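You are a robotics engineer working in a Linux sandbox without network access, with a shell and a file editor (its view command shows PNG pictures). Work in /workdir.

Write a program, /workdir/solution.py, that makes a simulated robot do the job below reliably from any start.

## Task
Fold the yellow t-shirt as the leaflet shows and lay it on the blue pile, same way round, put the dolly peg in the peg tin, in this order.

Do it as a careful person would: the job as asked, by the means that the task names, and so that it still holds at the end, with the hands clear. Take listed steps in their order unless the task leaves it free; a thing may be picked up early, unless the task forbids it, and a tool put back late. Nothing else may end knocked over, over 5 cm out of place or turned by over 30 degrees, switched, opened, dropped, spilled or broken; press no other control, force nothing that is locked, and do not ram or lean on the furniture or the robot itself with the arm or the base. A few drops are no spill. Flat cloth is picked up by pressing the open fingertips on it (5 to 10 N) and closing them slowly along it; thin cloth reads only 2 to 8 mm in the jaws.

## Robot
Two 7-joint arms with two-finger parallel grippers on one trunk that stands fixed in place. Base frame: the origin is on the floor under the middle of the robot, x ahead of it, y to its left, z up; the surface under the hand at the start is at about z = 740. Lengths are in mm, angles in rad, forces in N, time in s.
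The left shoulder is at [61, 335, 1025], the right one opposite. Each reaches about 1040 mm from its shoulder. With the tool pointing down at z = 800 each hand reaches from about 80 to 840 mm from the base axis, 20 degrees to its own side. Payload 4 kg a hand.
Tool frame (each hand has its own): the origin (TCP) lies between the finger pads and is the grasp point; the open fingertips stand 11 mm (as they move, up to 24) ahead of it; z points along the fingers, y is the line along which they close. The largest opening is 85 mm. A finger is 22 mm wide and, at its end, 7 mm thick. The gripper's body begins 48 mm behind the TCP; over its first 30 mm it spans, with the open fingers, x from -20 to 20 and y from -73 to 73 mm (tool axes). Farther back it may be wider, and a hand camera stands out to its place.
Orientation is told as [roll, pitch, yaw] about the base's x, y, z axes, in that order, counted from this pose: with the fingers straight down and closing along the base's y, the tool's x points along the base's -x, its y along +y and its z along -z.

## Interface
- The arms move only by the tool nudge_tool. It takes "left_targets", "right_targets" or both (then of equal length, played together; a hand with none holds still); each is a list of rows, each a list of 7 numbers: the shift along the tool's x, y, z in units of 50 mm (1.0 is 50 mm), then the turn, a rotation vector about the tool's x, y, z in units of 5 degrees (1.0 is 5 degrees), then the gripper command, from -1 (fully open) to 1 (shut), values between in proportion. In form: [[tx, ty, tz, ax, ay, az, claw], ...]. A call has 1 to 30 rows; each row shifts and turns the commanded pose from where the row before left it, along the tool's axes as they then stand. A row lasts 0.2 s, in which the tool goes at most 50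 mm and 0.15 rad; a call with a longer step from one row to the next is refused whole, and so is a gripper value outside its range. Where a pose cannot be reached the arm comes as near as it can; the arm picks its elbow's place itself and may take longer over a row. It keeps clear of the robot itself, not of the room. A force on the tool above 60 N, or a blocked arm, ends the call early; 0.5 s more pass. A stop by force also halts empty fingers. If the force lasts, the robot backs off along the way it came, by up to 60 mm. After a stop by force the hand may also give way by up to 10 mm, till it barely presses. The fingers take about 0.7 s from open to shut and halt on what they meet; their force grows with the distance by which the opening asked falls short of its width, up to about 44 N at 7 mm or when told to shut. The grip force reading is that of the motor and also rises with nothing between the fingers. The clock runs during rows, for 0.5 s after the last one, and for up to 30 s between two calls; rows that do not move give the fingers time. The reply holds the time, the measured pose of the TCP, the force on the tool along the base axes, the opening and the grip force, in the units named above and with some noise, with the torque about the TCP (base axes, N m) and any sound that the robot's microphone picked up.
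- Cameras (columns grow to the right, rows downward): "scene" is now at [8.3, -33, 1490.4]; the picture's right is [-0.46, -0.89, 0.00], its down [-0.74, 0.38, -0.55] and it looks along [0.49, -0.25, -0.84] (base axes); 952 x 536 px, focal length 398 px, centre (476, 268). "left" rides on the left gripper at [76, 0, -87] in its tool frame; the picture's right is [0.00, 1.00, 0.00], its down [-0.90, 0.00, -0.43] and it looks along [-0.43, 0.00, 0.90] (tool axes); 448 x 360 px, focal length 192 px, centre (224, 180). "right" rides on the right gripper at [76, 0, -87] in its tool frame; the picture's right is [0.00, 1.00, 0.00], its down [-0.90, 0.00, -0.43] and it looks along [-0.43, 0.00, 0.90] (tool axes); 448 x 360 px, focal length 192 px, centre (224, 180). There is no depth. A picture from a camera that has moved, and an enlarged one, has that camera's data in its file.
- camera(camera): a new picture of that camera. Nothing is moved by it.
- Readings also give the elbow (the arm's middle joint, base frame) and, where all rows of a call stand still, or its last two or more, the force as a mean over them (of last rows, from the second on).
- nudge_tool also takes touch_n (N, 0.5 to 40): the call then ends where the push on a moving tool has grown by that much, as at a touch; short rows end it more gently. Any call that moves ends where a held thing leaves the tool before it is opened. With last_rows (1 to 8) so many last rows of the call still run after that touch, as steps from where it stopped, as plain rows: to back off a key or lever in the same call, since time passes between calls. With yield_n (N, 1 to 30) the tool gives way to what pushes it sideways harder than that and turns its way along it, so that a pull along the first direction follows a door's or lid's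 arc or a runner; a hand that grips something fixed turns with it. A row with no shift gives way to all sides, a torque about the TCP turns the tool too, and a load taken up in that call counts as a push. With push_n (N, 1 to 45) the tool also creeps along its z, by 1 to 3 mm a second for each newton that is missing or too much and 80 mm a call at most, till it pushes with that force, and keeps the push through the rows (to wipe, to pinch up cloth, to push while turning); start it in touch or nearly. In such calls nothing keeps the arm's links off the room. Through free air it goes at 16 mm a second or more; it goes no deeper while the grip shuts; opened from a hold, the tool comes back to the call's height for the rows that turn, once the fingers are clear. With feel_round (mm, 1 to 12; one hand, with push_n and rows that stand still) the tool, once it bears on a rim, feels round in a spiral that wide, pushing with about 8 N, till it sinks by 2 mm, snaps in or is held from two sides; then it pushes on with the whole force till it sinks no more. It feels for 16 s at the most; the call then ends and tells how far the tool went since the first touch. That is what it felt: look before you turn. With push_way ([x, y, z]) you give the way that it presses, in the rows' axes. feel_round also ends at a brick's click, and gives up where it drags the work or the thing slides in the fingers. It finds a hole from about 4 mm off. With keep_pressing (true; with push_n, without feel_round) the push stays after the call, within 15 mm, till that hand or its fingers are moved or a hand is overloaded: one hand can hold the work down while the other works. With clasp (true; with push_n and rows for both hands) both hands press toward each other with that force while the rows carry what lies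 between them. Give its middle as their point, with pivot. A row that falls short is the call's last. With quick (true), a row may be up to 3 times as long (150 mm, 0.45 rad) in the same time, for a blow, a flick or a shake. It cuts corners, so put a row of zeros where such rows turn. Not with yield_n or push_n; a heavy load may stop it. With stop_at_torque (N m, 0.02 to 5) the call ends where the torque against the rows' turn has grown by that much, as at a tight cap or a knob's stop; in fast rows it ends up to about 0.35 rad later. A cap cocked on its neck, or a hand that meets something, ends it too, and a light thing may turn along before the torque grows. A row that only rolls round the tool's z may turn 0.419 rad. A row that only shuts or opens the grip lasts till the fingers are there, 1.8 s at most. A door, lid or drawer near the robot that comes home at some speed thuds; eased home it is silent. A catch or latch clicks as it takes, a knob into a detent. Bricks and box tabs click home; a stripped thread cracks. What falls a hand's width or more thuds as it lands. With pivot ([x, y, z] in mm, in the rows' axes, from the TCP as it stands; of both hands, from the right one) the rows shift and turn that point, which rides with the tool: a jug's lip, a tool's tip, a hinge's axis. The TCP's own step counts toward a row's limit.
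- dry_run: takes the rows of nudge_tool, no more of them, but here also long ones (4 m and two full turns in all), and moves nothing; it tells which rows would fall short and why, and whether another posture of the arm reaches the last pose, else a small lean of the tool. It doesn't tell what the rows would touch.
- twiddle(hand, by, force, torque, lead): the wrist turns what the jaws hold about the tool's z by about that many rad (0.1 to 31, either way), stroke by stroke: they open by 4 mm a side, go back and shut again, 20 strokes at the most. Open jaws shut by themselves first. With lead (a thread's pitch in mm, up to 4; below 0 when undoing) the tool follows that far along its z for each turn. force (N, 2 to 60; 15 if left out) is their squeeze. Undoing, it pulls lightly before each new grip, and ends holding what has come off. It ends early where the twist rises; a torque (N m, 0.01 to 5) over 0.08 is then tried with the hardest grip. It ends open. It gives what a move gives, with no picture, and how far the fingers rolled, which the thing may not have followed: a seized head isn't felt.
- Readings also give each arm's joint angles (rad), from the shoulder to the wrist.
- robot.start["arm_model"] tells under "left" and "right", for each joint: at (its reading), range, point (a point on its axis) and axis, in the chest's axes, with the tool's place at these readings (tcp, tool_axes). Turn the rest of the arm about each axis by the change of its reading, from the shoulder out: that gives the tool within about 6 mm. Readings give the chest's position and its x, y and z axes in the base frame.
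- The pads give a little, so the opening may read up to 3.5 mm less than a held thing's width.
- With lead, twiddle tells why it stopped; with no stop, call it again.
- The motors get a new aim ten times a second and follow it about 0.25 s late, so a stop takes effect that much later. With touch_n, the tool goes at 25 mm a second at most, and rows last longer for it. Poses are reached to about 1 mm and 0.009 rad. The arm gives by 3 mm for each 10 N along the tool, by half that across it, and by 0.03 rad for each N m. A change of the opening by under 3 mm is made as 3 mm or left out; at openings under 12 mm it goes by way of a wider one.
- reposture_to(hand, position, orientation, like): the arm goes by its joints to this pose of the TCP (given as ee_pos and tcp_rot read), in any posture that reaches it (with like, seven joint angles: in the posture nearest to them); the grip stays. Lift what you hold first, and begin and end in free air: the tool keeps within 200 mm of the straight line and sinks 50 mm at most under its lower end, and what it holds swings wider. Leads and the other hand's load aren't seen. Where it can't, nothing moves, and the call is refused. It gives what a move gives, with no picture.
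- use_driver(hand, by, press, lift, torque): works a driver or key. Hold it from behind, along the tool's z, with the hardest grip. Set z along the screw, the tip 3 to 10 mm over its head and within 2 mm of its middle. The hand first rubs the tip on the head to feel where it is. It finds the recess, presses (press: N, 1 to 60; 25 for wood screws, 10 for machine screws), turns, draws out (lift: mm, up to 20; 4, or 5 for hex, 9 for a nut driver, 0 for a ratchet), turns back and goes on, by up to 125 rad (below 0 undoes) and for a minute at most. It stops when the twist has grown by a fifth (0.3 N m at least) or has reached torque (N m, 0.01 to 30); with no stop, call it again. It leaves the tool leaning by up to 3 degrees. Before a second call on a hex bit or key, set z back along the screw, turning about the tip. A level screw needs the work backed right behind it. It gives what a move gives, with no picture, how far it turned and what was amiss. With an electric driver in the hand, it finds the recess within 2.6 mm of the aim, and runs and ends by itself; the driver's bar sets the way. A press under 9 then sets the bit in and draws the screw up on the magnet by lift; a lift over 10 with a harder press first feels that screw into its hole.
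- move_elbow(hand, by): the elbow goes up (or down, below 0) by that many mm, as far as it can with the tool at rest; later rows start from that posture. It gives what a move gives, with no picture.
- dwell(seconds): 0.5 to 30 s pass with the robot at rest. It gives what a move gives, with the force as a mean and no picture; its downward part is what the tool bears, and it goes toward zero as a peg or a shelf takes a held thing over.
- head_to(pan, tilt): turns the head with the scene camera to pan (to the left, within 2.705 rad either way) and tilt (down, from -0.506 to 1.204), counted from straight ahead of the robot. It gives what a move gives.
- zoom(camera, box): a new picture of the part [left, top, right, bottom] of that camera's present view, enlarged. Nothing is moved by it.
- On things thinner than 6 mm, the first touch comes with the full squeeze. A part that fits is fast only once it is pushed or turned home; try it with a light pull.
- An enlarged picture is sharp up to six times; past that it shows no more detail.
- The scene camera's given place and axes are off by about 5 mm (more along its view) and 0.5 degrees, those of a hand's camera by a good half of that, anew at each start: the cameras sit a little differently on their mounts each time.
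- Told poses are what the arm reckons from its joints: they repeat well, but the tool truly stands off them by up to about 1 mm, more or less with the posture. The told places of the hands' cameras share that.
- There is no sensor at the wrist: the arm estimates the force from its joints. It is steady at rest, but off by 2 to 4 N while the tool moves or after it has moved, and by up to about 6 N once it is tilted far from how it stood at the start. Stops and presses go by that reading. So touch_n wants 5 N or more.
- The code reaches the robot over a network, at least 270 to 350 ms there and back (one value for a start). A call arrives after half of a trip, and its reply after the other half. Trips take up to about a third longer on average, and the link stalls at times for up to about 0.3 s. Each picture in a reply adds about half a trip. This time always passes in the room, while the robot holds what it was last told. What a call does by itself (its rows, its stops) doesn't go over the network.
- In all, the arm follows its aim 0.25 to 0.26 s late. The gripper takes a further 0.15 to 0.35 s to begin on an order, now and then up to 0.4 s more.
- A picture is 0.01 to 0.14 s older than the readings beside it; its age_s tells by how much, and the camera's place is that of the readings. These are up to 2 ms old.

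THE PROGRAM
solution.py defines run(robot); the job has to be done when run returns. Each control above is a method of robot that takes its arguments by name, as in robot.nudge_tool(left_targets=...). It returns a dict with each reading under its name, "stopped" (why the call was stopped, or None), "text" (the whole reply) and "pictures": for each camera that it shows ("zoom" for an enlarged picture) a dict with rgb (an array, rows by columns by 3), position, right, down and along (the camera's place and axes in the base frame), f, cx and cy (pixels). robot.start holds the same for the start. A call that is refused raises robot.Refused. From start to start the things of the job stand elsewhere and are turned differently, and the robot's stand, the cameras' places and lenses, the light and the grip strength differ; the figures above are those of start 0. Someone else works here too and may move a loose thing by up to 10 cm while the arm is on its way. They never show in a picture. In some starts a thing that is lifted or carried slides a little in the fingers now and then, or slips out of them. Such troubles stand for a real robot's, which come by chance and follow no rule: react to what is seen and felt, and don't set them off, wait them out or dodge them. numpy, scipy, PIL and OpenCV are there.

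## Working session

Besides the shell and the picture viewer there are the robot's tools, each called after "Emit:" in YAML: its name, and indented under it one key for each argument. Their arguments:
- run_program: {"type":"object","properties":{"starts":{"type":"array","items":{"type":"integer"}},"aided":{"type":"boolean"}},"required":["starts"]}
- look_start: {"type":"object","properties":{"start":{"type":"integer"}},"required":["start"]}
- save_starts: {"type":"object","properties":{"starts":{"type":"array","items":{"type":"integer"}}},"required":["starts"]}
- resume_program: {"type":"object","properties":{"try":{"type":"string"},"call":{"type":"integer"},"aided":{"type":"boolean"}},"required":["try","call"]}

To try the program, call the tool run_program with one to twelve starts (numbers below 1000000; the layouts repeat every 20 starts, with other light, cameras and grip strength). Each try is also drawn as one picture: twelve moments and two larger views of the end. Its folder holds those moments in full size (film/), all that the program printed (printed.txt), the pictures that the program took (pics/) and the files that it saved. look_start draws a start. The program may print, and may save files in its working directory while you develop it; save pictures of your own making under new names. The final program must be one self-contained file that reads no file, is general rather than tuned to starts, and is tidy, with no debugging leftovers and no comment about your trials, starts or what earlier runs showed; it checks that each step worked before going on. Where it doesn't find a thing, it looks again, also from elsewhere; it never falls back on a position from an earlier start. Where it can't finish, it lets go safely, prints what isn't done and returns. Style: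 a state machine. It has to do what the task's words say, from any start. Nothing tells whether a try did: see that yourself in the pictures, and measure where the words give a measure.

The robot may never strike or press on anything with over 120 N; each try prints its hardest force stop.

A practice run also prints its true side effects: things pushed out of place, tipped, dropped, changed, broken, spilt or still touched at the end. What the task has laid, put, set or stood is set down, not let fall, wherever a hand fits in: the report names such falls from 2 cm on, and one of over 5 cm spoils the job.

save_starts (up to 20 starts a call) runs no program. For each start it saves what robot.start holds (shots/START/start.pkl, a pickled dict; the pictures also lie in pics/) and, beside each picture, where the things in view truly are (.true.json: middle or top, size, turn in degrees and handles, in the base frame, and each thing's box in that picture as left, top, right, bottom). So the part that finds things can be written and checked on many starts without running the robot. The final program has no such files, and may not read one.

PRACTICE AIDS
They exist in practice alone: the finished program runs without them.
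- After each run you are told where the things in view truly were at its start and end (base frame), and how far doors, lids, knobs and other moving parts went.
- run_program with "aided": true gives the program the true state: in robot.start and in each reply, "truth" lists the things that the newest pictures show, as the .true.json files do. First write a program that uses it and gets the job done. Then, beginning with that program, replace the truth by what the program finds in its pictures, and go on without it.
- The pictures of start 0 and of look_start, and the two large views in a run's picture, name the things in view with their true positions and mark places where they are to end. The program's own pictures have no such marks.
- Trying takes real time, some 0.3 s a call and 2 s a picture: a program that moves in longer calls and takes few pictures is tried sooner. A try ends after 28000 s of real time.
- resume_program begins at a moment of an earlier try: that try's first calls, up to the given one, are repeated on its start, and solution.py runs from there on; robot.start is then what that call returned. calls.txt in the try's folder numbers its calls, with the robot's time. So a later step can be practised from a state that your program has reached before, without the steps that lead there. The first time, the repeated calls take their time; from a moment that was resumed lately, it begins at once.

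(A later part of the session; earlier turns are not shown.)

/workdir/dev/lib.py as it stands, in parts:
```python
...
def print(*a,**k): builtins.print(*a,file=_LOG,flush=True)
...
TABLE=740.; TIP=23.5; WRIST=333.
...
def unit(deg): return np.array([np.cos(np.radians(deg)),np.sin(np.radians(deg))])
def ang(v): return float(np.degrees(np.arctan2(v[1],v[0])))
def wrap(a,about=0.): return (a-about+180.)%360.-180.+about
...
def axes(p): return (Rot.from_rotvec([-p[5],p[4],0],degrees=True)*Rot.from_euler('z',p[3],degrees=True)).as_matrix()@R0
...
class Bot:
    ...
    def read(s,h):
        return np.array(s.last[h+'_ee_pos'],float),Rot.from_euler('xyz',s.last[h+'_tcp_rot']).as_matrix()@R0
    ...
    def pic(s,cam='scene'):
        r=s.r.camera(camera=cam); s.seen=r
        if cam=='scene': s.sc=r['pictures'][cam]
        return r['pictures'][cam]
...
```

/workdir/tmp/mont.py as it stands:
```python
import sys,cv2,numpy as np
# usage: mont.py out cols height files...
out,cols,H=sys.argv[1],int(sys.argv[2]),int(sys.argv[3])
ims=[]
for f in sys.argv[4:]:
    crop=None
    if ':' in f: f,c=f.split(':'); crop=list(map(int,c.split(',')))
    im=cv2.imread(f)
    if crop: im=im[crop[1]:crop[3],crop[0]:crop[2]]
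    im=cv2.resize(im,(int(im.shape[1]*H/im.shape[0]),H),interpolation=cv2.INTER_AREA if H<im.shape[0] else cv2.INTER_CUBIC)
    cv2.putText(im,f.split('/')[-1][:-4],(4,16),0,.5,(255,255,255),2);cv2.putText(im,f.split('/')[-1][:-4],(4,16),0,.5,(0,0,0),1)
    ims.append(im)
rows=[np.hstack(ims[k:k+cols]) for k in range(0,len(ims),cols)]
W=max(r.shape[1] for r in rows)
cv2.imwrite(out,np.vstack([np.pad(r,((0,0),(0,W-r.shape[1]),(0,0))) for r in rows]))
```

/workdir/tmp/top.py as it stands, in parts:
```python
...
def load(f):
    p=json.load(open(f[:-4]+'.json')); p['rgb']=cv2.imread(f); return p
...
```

View /workdir/tmp/a.png

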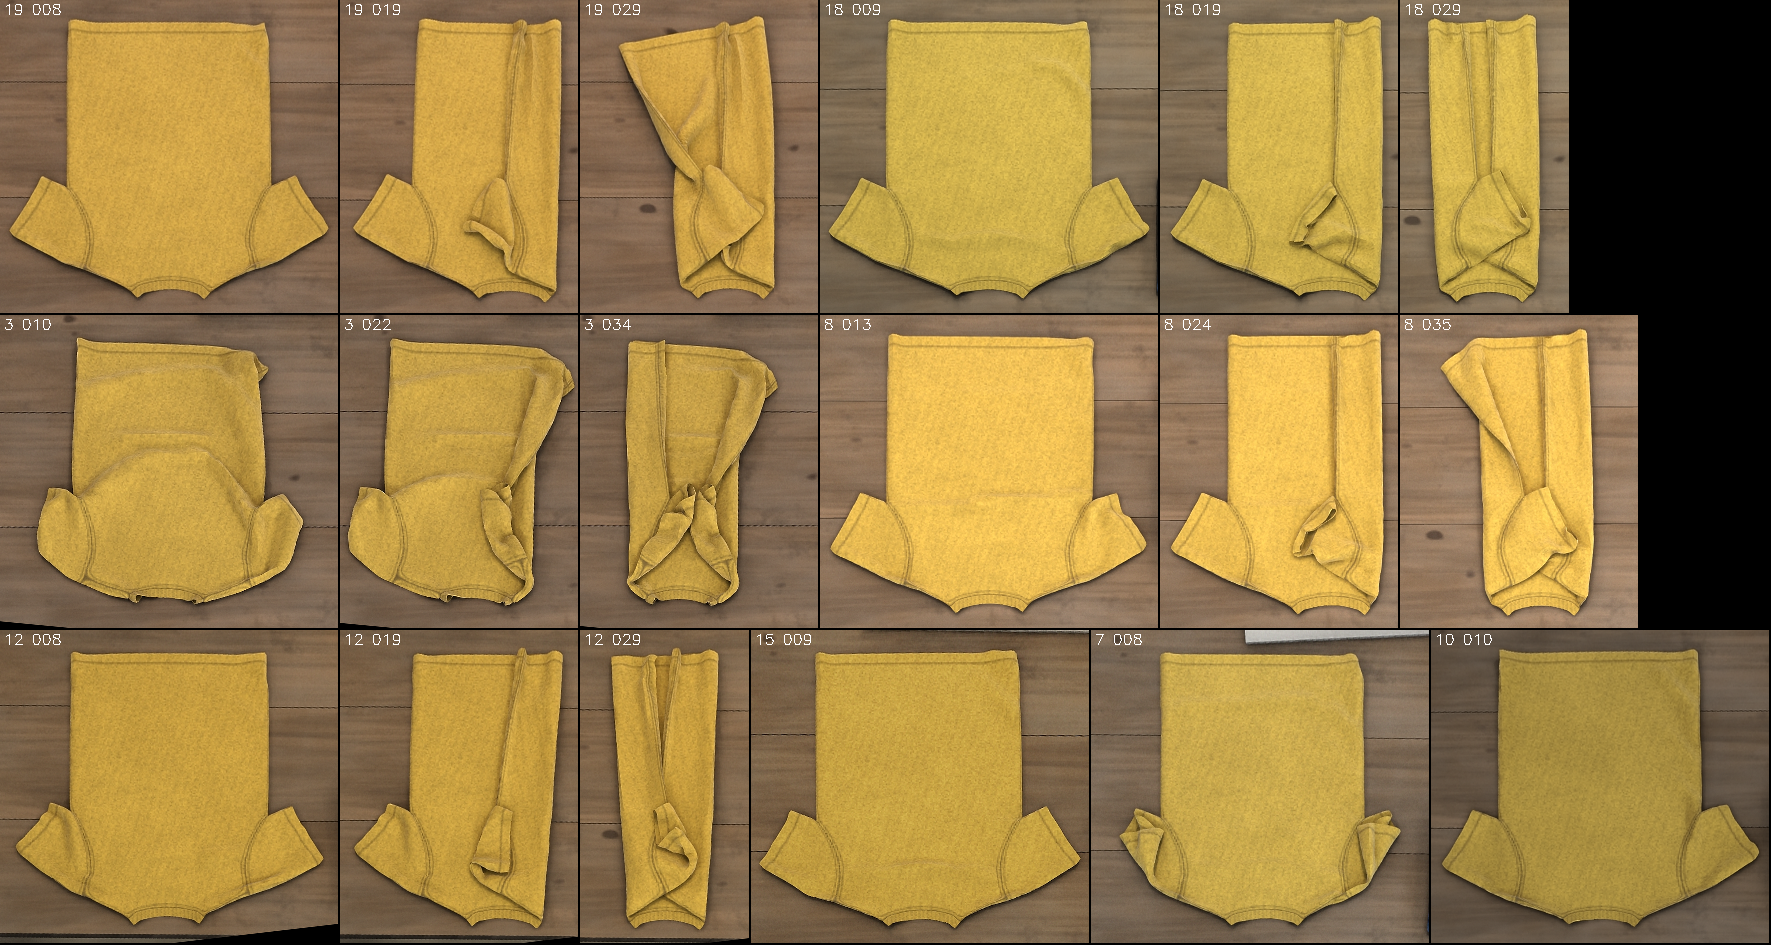

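```bash
cd /workdir; sed -n 1,22p runs/007_start3/log.txt | cut -c1-200; echo; tail -22 runs/007_start19/log.txt | cut -c1-290; grep -A3 TEXT runs/007_start10/log.txt | cut -c1-200; grep -B1 -A2 ^pinch runs/007_start7/log.txt | cut -c1-200
cd runs; python3 ../tmp/mont.py ../tmp/a.png 4 300 007_start3/film/0[1-4]*.png 007_start7/film/0[4-7]*.png $(ls 007_start18/pics/*scene.png | tail -2)  007_start10/film/11*.png
```

```text
3 {'together': False}
yc 0 x0 342.5625
above t=4.9 real=14 
    l [742.5 110.3 743.4 116.3  -0.9   1.8  30. ] tip[742.5 110.4 743.6] F[0.1, -0.7, 0.3] w29.9 g0.1 j[ 0.3  1.3 -0.   0.5 -0.   1.3  0.8] 
    r [ 738.9 -173.3  743.  -117.7    0.     0.    30. ] tip[ 739.8 -173.7  744.1] F[0.0, 0.8, -0.1] w29.9 g0.0 j[ 0.1  1.3 -0.4  0.6  0.4  1.3  0.7]
pinch t=8.5 real=58 
    l [742.5 110.3 743.4 116.3  -0.9   1.8   0. ] tip[743.2 108.4 743.2] F[-0.8, -0.7, 6.8] w2.1 g31.9 j[ 0.3  1.3 -0.   0.5 -0.   1.3  0.8] 
    r [ 738.9 -173.3  743.  -117.7    0.     0.    30. ] tip[ 739.6 -173.7  744.5] F[-0.3, 0.2, 0.2] w29.9 g0.1 j[ 0.1  1.3 -0.4  0.6  0.4  1.3  0.7]
pinch t=12.2 real=103 
    l [742.5 110.3 743.4 116.3  -0.9   1.8   0. ] tip[743.2 108.4 743.2] F[-0.5, -0.8, 6.7] w2.1 g32.0 j[ 0.3  1.3 -0.   0.5 -0.   1.3  0.8] 
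    r [ 738.9 -173.3  743.  -117.7    0.     0.     0. ] tip[ 739.6 -171.8  741.8] F[-1.0, 0.1, 7.0] w3.6 g31.6 j[ 0.1  1.3 -0.4  0.6  0.4  1.3  0.7]
lift t=17.2 real=195 
    l [ 832.6  144.8 1165.    90.   -60.     0.     0. ] tip[ 832.9  145.2 1158.6] F[3.1, -1.0, 0.6] w2.1 g31.9 j[0.4 0.5 0.1 1.2 0.6 0.4 0.8] 
    r [ 832.6 -144.8 1165.   -90.   -60.     0.     0. ] tip[ 833.7 -144.9 1157.3] F[-2.6, 1.0, -0.4] w3.1 g31.8 j[ 0.2  0.5 -0.3  1.2  1.   0.6  0.6]
lay t=22.7 real=301 
    l [394.6 144.8 750.   90.  -20.    0.    0. ] tip[395.4 144.4 749.2] F[2.4, -1.5, 1.2] w2.1 g31.5 j[ 1.1  0.6  0.5  2.4  0.6 -0.1  0.3] 
    r [ 394.6 -144.8  750.   -90.   -20.     0.     0. ] tip[ 393.6 -144.4  749.6] F[-0.1, 1.1, 0.7] w2.9 g31.3 j[ 0.6  0.6 -0.2  2.4  1.9  0.3 -1. ]
release t=27.4 real=325 
    l [330. 480. 960.  90.   0.   0.  30.] tip[329.2 480.2 960.6] F[1.0, -0.5, 0.0] w29.9 g0.1 j[-0.4  0.1  0.1  2.  -0.   1.1  2.1] 
    r [ 330. -480.  960.  -90.    0.    0.   30.] tip[ 329.5 -479.6  959.2] F[1.3, 0.3, 0.0] w29.9 g0.0 j[-1.6  0.3 -1.3  2.   0.3  1.1  1.8]
TRUTH {'centre': [536.0, -5.0, 746.0], 'corners': [[718.0, -163.0, 752.0], [764.0, 142.0, 753.0], [416.0, 202.0, 749.0], [394.0, -189.0, 747.0]], 'top_z': 767.0, 'own_corners': [[762.0, 144.0, 742.0],
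above t=32.6 real=334 

    l [356.5  26.2 754.  246.6  -0.5  25.    0. ] tip[355.9  26.3 755. ] F[-0.1, 1.8, 0.0] w3.5 g5.2 j[ 0.1  0.7 -0.5  2.2 -0.7  0.1 -1. ] 
    r [665.7 -45.7 754.    1.2  -5.   21.8   0. ] tip[665.8 -45.2 754.7] F[-0.2, 0.0, 0.4] w2.8 g34.5 j[ 0.5  1.3 -0.4  0.6  0.7  1.5  2.4]
release t=57.2 real=587 
    l [330. 480. 960.  90.   0.   0.  30.] tip[328.3 481.  958.7] F[1.8, -0.2, -1.9] w29.5 g0.0 j[-0.7  0.1 -0.2  2.   0.   1.1  2.1] 
    r [ 330. -480.  960.  -90.    0.    0.   30.] tip[ 331.8 -479.9  963.9] F[1.5, 0.8, -0.3] w29.5 g0.1 j[-0.6  0.1 -0.2  2.   0.   1.1  2.1]
TRUTH {'centre': [467.0, 28.0, 745.0], 'corners': [[694.0, -87.0, 748.0], [701.0, 141.0, 742.0], [360.0, 237.0, 749.0], [251.0, -62.0, 742.0]], 'top_z': 776.0, 'own_corners': [[701.0, 141.0, 742.0], [688.0, -25.0, 764.0], [373.0, 58.0, 762.0], [360.0, 237.0, 749.0]], 'lies_open': 0.72, 'ne
above t=62.5 real=596 
    l [676.2 149.6 743.    1.2   0.    0.   30. ] tip[676.8 150.1 742.6] F[2.4, -0.6, 1.0] w29.5 g0.1 j[ 0.1  1.1 -0.5  1.   0.5  1.1  2.6] 
    r [ 344.   213.   743.  -116.3    0.     0.    30. ] tip[343.5 213.6 743.4] F[0.3, 0.8, 3.3] w29.5 g0.2 j[ 0.9  1.  -0.4  1.2  0.4  1.  -0.2]
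pinch t=66.3 real=626 
    l [676.2 149.6 743.    1.2   0.    0.    0. ] tip[676.4 147.9 741.1] F[3.5, 0.2, 6.7] w0.0 g23.4 j[ 0.1  1.1 -0.5  1.   0.5  1.1  2.5] 
    r [ 344.   213.   743.  -116.3    0.     0.     0. ] tip[346.1 213.  743.6] F[1.4, -0.3, 7.9] w2.0 g34.9 j[ 0.9  1.  -0.4  1.2  0.4  1.  -0.2]
fold t=70.3 real=653 
    l [677.4  92.8 784.1   1.2   0.3 -12.5   0. ] tip[676.3  94.5 777.4] F[0.2, 0.5, 0.5] w0.0 g23.9 j[ 0.3  1.2 -0.4  0.7  0.6  1.5  2.5] 
    r [ 353.3   85.8  850.9 -178.8    0.3  -12.5    0. ] tip[351.2  84.6 847.4] F[0.9, 0.9, -0.6] w2.0 g34.5 j[ 0.7  0.6 -0.3  1.8  0.   0.7 -0.9]
fold t=75.0 real=694 
    l [678.3  50.9 754.    1.2  -5.7 -20.8   0. ] tip[678.8  50.7 754. ] F[0.9, 2.4, 0.7] w0.0 g23.4 j[ 0.5  1.3 -0.3  0.5  0.7  1.5  2.4] 
    r [ 362.6  -34.4  754.  -241.2    0.5  -25.     0. ] tip[361.8 -34.5 754.1] F[1.2, -0.3, -0.2] w2.0 g34.5 j[ 0.1  0.7 -0.5  2.2 -0.6  0.1 -0.9]
release t=80.6 real=713 
    l [330. 480. 960.  90.   0.   0.  30.] tip[329.9 480.1 961.7] F[0.8, 0.3, -0.3] w30.0 g0.1 j[-0.6  0.1 -0.1  2.   0.   1.1  2.1] 
    r [ 330. -480.  960.  -90.    0.    0.   30.] tip[ 329.1 -479.1  960.9] F[1.3, 0.3, -1.1] w30.0 g0.0 j[-0.8  0.1 -0.3  2.   0.   1.1  2. ]
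TRUTH {'centre': [464.0, 13.0, 750.0], 'corners': [[268.0, -74.0, 749.0], [696.0, -59.0, 749.0], [656.0, 173.0, 747.0], [272.0, 74.0, 745.0]], 'top_z': 781.0, 'own_corners': [[656.0, 173.0, 747.0], [681.0, 3.0, 764.0], [375.0, 61.0, 757.0], [383.0, -57.0, 752.0]], 'lies_open': 0.51, 'neck'
   TEXT above ['left hand out of reach, approached as far as the arm can: row 15 (row 15: the arm would meet the other arm; short by 24.0 mm and 0.017 rad)', 'the right forearm leant on something, up 
above t=37.2 real=321 
    l [ 398.7 -174.   743.   120.     0.     0.    30. ] tip[ 397.  -150.   878.4] F[-0.1, 0.1, 0.2] w30.0 g0.1 j[ 0.8  0.8 -0.3  1.2  0.2  1.2 -0.1] 
    r [ 723.  -109.   743.    -0.1    0.     0.    30. ] tip[ 719.4 -106.5  876.2] F[1.0, -2.7, 0.3] w29.6 g0.0 j[ 0.2  1.1 -0.5  0.5  0.5  1.5  2.7]
    r [ 685.6 -124.7  743.  -119.7    0.     0.    30. ] tip[ 685.9 -124.2  743.2] F[-1.4, 1.0, -1.8] w30.0 g0.1 j[ 0.3  1.1 -0.1  0.9  0.1  1.1  0.7]
pinch t=7.7 real=45 
    l [699.  158.6 743.  114.3   0.    0.    0. ] tip[699.6 157.4 742.5] F[-2.8, -1.1, 7.2] w3.4 g29.3 j[ 0.1  1.2 -0.5  0.9  0.5  1.2  0.6] 
    r [ 685.6 -124.7  743.  -119.7    0.     0.     0. ] tip[ 686.5 -122.4  741.7] F[-1.6, 3.4, 6.3] w3.0 g29.3 j[ 0.3  1.1 -0.1  0.9  0.1  1.1  0.7]
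```

View /workdir/tmp/a.png

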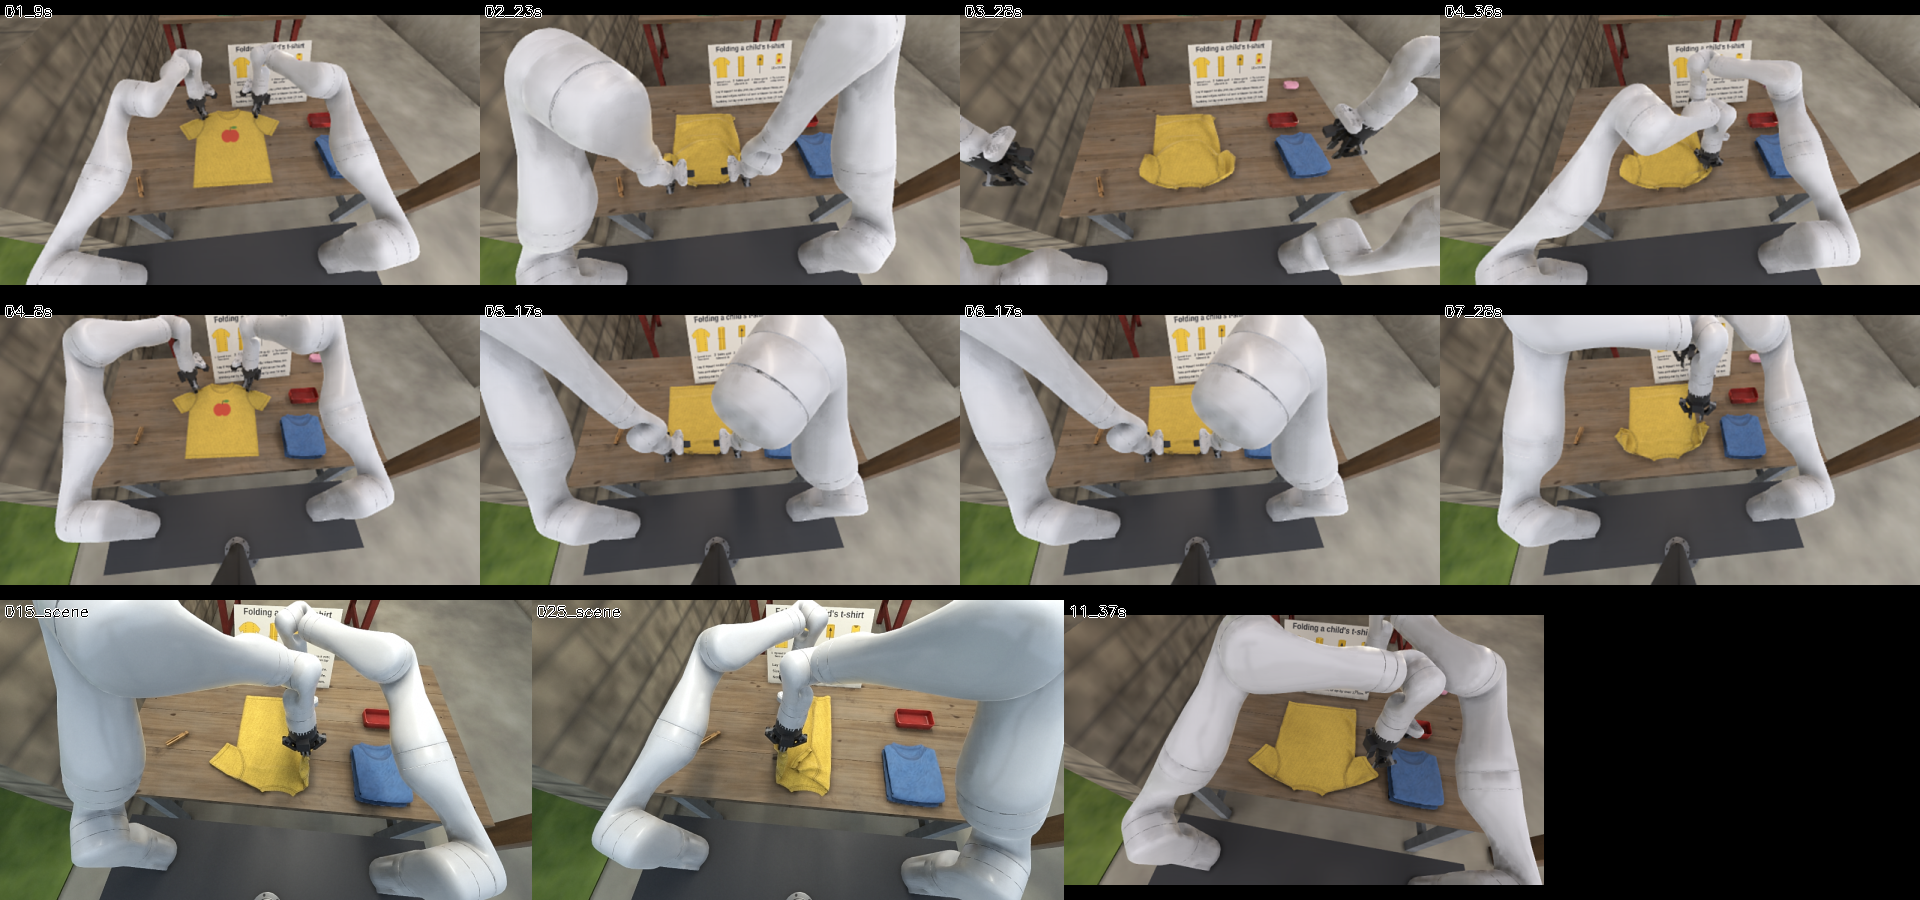

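```bash
cd /workdir; head -c 600 runs/007_start8/log.txt | head -3; grep -m3 -n -E 'time' runs/007_start8/log.txt; cat runs/007_start19/pics/008_zoom.json; python3 -c "
import cv2;print(cv2.imread('runs/007_start19/pics/008_zoom.png').shape)
import pickle,json,numpy as np
for i in range(20):
    d=pickle.load(open(f'shots/{i}/start.pkl','rb')); T=json.load(open(f'shots/{i}/pics/000_scene.true.json'))['things']
    g=lambda n:[t for t in T if t['name']==n and 'centre' in t][0]['centre']
    y=np.array(g('yellow t-shirt'))+[-120,0,0]
    out=[]
    for cam in ('scene','left','right'):
      p=d['pictures'][cam]
      for P in (y,y+[0,215,0],g('dolly peg'),g('folded blue t-shirt'),g('peg tin')):
        q=np.array(P)-p['position']; z=q@p['along']; u=int(p['cx']+p['f']*(q@p['right'])/z); v=int(p['cy']+p['f']*(q@p['down'])/z)
        if cam=='scene' or (P is y): out.append(tuple(int(x) for x in np.median(p['rgb'][v-2:v+3,u-2:u+3].reshape(-1,3),0)) if 2<u<p['rgb'].shape[1]-3 and 2<v<p['rgb'].shape[0]-3 else None)
    print(i,*out)
"
```

```text
time: 8.2
left_ee_pos: [465.6, 280.7, 1043.5]
left_tcp_rot: [0.004, -0.005, 0.0]
1:time: 8.2
{"position": [4.0, 12.9, 1479.9], "right": [0.2099, -0.9777, 0.0], "down": [-0.8908, -0.1913, -0.4121], "along": [0.4029, 0.0865, -0.9111], "f": 837.6, "cx": 396.2, "cy": 349.8, "age_s": 0.029}(536, 952, 3)
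0 (229, 189, 83) (113, 94, 75) (153, 116, 76) (91, 120, 162) (126, 41, 36) (221, 195, 86) (192, 155, 64)
1 (217, 170, 71) (133, 102, 77) (151, 110, 71) (86, 106, 143) (136, 46, 41) (216, 172, 73) (231, 188, 85)
2 (255, 244, 137) (166, 143, 117) (206, 162, 111) (107, 146, 200) (206, 72, 67) None (255, 248, 137)
3 (215, 176, 78) (133, 108, 84) (129, 98, 73) (82, 107, 147) (105, 35, 32) (188, 153, 66) (214, 177, 79)
4 (214, 177, 78) (110, 92, 74) (94, 68, 43) (79, 108, 148) (141, 46, 42) (190, 162, 72) (211, 178, 83)
5 (252, 236, 133) (150, 128, 104) (164, 123, 87) (95, 129, 177) (167, 56, 53) (235, 223, 121) (255, 251, 142)
6 (244, 212, 99) (151, 131, 107) (203, 159, 108) (93, 130, 183) (158, 57, 54) None (231, 199, 92)
7 (216, 183, 83) (120, 103, 86) (109, 82, 58) (83, 113, 159) (127, 44, 42) (213, 175, 78) (235, 188, 82)
8 (255, 212, 95) (148, 121, 96) (143, 110, 74) (100, 133, 181) (156, 54, 49) (203, 173, 80) (232, 196, 92)
9 (243, 202, 88) (131, 109, 83) (160, 130, 91) (90, 121, 160) (157, 51, 45) (197, 162, 67) (254, 207, 87)
10 (178, 150, 67) (102, 86, 70) (112, 85, 57) (65, 91, 130) (95, 29, 26) (171, 142, 63) (208, 176, 81)
11 (218, 171, 70) (125, 99, 74) (128, 94, 63) (85, 106, 138) (147, 47, 39) (197, 169, 73) (201, 161, 68)
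12 (204, 163, 65) (125, 100, 75) (102, 82, 60) (76, 102, 133) (100, 28, 25) (189, 157, 66) (189, 152, 63)
13 (222, 188, 86) (122, 103, 85) (110, 90, 64) (81, 113, 160) (145, 50, 46) (215, 174, 75) None
14 (210, 178, 82) (119, 101, 81) (115, 88, 65) (86, 116, 156) (126, 43, 39) (232, 202, 96) (230, 196, 90)
15 (213, 181, 81) (136, 113, 83) (175, 131, 77) (90, 118, 151) (148, 48, 41) None (255, 234, 109)
16 (182, 146, 63) (108, 87, 70) (129, 96, 68) (75, 98, 137) (115, 43, 41) (215, 182, 84) (179, 153, 70)
17 (201, 169, 72) (112, 94, 73) (86, 66, 49) (77, 105, 144) (113, 40, 37) (184, 149, 62) None
18 (244, 212, 94) (142, 123, 98) (148, 118, 80) (82, 116, 159) (176, 63, 57) (231, 197, 87) (255, 234, 103)
19 (222, 178, 77) (118, 94, 74) (144, 106, 71) (82, 106, 145) (132, 41, 36) (229, 188, 82) (211, 176, 78)
```

```bash
cd /workdir; cat > dev/vision.py <<'E'
from scipy.optimize import least_squares
from scipy.spatial import cKDTree
CLOTH=TABLE+3
class View:
    """A picture and its camera; fix is a small correction of the camera's place and turn."""
    def __init__(s,pic,cam,fix=None):
        s.pic,s.cam=pic,cam
        s.axes=np.array([pic['right'],pic['down'],pic['along']],float).T
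        s.pos=np.array(pic['position'],float)
        if fix is not None:
            s.pos=s.pos+s.axes@fix[:3]; s.axes=s.axes@Rot.from_rotvec(fix[3:],degrees=True).as_matrix()
        s.centre=np.array([pic['cx'],pic['cy']])-.5
    def pixels(s,xy,z):
        xy=np.asarray(xy,float)
        q=(np.concatenate([xy,np.full(xy.shape[:-1]+(1,),z)],-1)-s.pos)@s.axes
        return s.centre+s.pic['f']*q[...,:2]/np.maximum(q[...,2:],1.)
    def on_plane(s,uv,z):
        ray=np.c_[(uv-s.centre)/s.pic['f'],np.ones(len(uv))]@s.axes.T
        return s.pos[:2]+ray[:,:2]*(z-s.pos[2])/ray[:,2:]
    def top_down(s,z):
        uv=s.pixels(GRID,z).astype('f4')
        return cv2.remap(s.pic['rgb'],uv[...,0],uv[...,1],cv2.INTER_LINEAR).astype('f4')
ORIGIN=np.array([100.,-800.])
GRID=np.stack(np.mgrid[0:850,0:1550],-1)+ORIGIN
def blobs(mask):
    n,lab,st,_=cv2.connectedComponentsWithStats(mask.astype('u1'))
    return [lab==i for i in 1+np.argsort(-st[1:,4]) if st[i,4]>150]
def border(mask):
    c=max(cv2.findContours(mask.astype('u1'),cv2.RETR_EXTERNAL,cv2.CHAIN_APPROX_NONE)[0],key=len)
    return c[:,0,::-1]+ORIGIN
def normals(pts):
    t=np.roll(pts,-5,0)-np.roll(pts,5,0); t/=np.maximum(np.linalg.norm(t,axis=1,keepdims=True),1e-6)
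    n=np.c_[t[:,1],-t[:,0]]
    return n if np.sum((pts-pts.mean(0))*n)>0 else -n
def yellow_outline(view,z=CLOTH):
    """Border of the yellow cloth on the plane z, and which of its points lie against bare table."""
    im=cv2.GaussianBlur(view.top_down(z),(0,0),1.); r,g,b=im.transpose(2,0,1)
    score=g-1.25*b
    core=blobs(cv2.erode(((score>.22*g+12)&(r>.9*g)&(r<1.4*g)).astype('u1'),np.ones((7,7))))
    if not core: return None
    level=np.median(score[core[0]])
    red=(r>1.8*g)&(r>.6*np.median(r[core[0]]))
    m=cv2.morphologyEx(((score>.4*level)&(r>.85*g)&(r<1.5*g)).astype('u1'),cv2.MORPH_OPEN,np.ones((5,5)))
    m=max(blobs(m),key=lambda k:(k&core[0]).sum())
    pts=border(m); n=normals(pts)
    i,j=np.clip(pts+6*n-ORIGIN,0,[849,1549]).astype(int).T
    free=(r[i,j]>1.25*b[i,j])&(r[i,j]<1.6*g[i,j])&(g[i,j]>.2*np.median(g[core[0]]))
    return pts+.5*n,free
def calibrate(views):
    """views[0] is the scene view. Corrections of all cameras that make the outlines agree."""
    cams=['scene','left','right']; sigma=np.array([[5,5,8,.5,.5,.5]]+[[3,3,4,.3,.3,.3]]*2)
    seen=[]
    for v in views:
        o=yellow_outline(v)
        if o is not None: seen.append((v,v.pixels(o[0],CLOTH),o[1]))
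    def plane(x,k,pick):
        v,uv,_=seen[k]; return View(v.pic,v.cam,x.reshape(3,6)[cams.index(v.cam)]).on_plane(uv[pick],CLOTH)
    x=np.zeros(18)
    for gate in(25,12,6,4):
        ref=plane(x,0,slice(None)); n=normals(ref); ok=np.flatnonzero(seen[0][2]); tree=cKDTree(ref[ok]); pairs=[]
        for k in range(1,len(seen)):
            p=plane(x,k,slice(None)); m=normals(p); d,j=tree.query(p); j=ok[j]
            i=np.flatnonzero(seen[k][2]&(d<gate)&(np.sum(m*n[j],1)>.85))[::4]
            pairs.append((k,i,j[i]))
        def misfit(x):
            return np.concatenate([np.sum((plane(x,k,i)-plane(x,0,j))*n[j],1)/3 for k,i,j in pairs]+[x/sigma.ravel()*.7])
        x=least_squares(misfit,x,loss='soft_l1',x_scale=sigma.ravel()).x
    share=[round(len(i)*4/max(seen[k][2].sum(),1),2) for k,i,j in pairs]
    return dict(zip(cams,x.reshape(3,6))),share
class Shape:
    """An outline in a frame whose first axis points along `angle`."""
    def __init__(s,pts,angle):
        s.pts,s.angle=pts,angle; s.eu,s.ev=unit(angle),unit(angle+90)
        s.u,s.v=pts@s.eu,pts@s.ev
    def at(s,u,v): return u*s.eu+v*s.ev
    def profile(s,stations,sign,across):
        a,b=(s.u,s.v) if across else (s.v,s.u)
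        return np.array([sign*np.max(sign*b[abs(a-t)<1.5],initial=-1e4) for t in stations])
    def line(s,t0,t1,sign,across):
        t=np.linspace(t0,t1,30); y=s.profile(t,sign,across)
        i,j=np.triu_indices(30,8); k=np.median((y[j]-y[i])/(t[j]-t[i]))
        return np.poly1d([k,np.median(y-k*t)])
    def side(s,u0,u1,sign): return s.line(u0,u1,sign,True)
    def end(s,v0,v1,sign): return s.line(v0,v1,sign,False)
def body_frame(pts,angle):
    """angle points from the collar to the hem"""
    for _ in range(3):
        sh=Shape(pts,angle); top=np.percentile(sh.u,92)
        angle+=np.degrees(np.arctan(np.mean([sh.side(top-200,top-45,k)[1] for k in(1,-1)])))
    sh=Shape(pts,angle); top=np.percentile(sh.u,92)
    sh.edge={k:sh.side(top-200,top-30,k) for k in(1,-1)}
    sh.mid=np.mean([e(top-120) for e in sh.edge.values()]); sh.half=sh.edge[1](top-120)-sh.mid
    sh.hem=sh.end(sh.mid-.8*sh.half,sh.mid+.8*sh.half,1); sh.collar=sh.u.min()
    return sh
E
cat > tmp/tcal.py <<'E'
import sys,os; os.chdir('/workdir/tmp')
exec(open('../dev/lib.py').read()); exec(open('../dev/vision.py').read())
import json; print=builtins.print
for i in range(20):
    d=pickle.load(open(f'../shots/{i}/start.pkl','rb')); T=json.load(open(f'../shots/{i}/pics/000_scene.true.json'))['things']
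    c=np.array(T[0]['own_corners'] if 'yellow' in T[0]['name'] else [t for t in T if 'yellow' in t['name']][0]['own_corners'])[:,:2]
    t=time.time()
    fix,share=calibrate([View(d['pictures'][k],k) for k in('scene','left','right')])
    out=[]
    for f in(None,fix['scene']):
        sh=body_frame(yellow_outline(View(d['pictures']['scene'],'scene',f))[0],180)
        out+=[sh.at(sh.hem(sh.mid),sh.mid)-c[:2].mean(0),round(wrap(sh.angle-ang(c[0]-c[1])-90),1),round(2*sh.half),round(sh.hem(sh.mid)-sh.collar)]
    print(i,*out,share,round(time.time()-t,1))
E
python3 tmp/tcal.py
```

```text
0 [-7.7 -2.3] -0.2 333 446 [-2.4 -0.8] 0.2 334 448 [np.float64(0.98), np.float64(0.93)] 0.5
1 [ 7.7 -9.6] 0.2 339 459 [-3.8 -0.4] 0.0 336 453 [np.float64(1.0), np.float64(1.0)] 0.4
2 [ 5.5 -7.8] -0.5 338 454 [-2.9 -0.3] -0.3 334 451 [np.float64(1.0), np.float64(1.0)] 0.4
3 [-13.2   7.2] 0.2 329 440 [-6.5 -0.5] -0.0 333 444 [np.float64(0.86), np.float64(0.86)] 0.4
4 [-5. -4.] 0.5 329 441 [-2.3 -0.8] 0.2 332 446 [np.float64(0.99), np.float64(1.0)] 0.5
5 [-6.7  0.6] 0.3 331 447 [-4.5  2. ] 0.3 332 449 [np.float64(0.87), np.float64(0.86)] 0.4
6 [5.4 6.6] -0.2 334 452 [-1.6  1.5] -0.2 332 449 [np.float64(1.0), np.float64(1.0)] 0.4
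7 [-4.2  7.7] -0.2 332 446 [-3.   0.7] 0.1 333 448 [np.float64(0.97), np.float64(0.96)] 0.4
8 [ 3.5 -0.2] 0.1 335 451 [-0.4 -0.7] -0.0 333 448 [np.float64(1.0), np.float64(1.0)] 0.4
9 [ 3.4 -3.5] -0.3 335 454 [-2.6  0.1] -0.0 333 450 [np.float64(0.98), np.float64(1.0)] 0.5
10 [-5.   3.1] 0.2 332 448 [-1.7  0.9] 0.2 332 447 [np.float64(0.96), np.float64(0.93)] 0.5
11 [-4.9 -9.7] -0.2 333 448 [-3.  2.] -0.2 334 448 [np.float64(0.97), np.float64(0.91)] 0.5
12 [-13.7  -4.9] -0.6 330 441 [-3.8 -2.9] -0.2 335 452 [np.float64(1.0), np.float64(1.0)] 0.5
13 [3.5 2.2] 0.1 332 448 [2.  0.8] 0.2 332 448 [np.float64(1.0), np.float64(1.0)] 0.5
14 [-5.7  8.4] -0.2 332 445 [-1.5  0. ] -0.0 331 445 [np.float64(0.76), np.float64(0.7)] 0.5
15 [ 8.5 -0.8] 0.0 335 452 [ 3.5 -2. ] 0.0 334 449 [np.float64(1.0), np.float64(0.95)] 0.4
16 [ 4.5 -3.2] -0.3 336 453 [0.2 3.9] -0.1 334 451 [np.float64(1.0), np.float64(0.98)] 0.4
17 [2.9 2.6] -0.6 342 462 [-4.  1.] 0.2 336 452 [np.float64(1.0), np.float64(1.0)] 0.4
18 [-3.5 -4.5] -0.0 335 451 [-1.5  1. ] 0.0 334 450 [np.float64(0.96), np.float64(0.97)] 0.4
19 [-7.5  4. ] 0.0 332 447 [-0.5 -2.5] 0.0 333 449 [np.float64(0.95), np.float64(0.99)] 0.4
```

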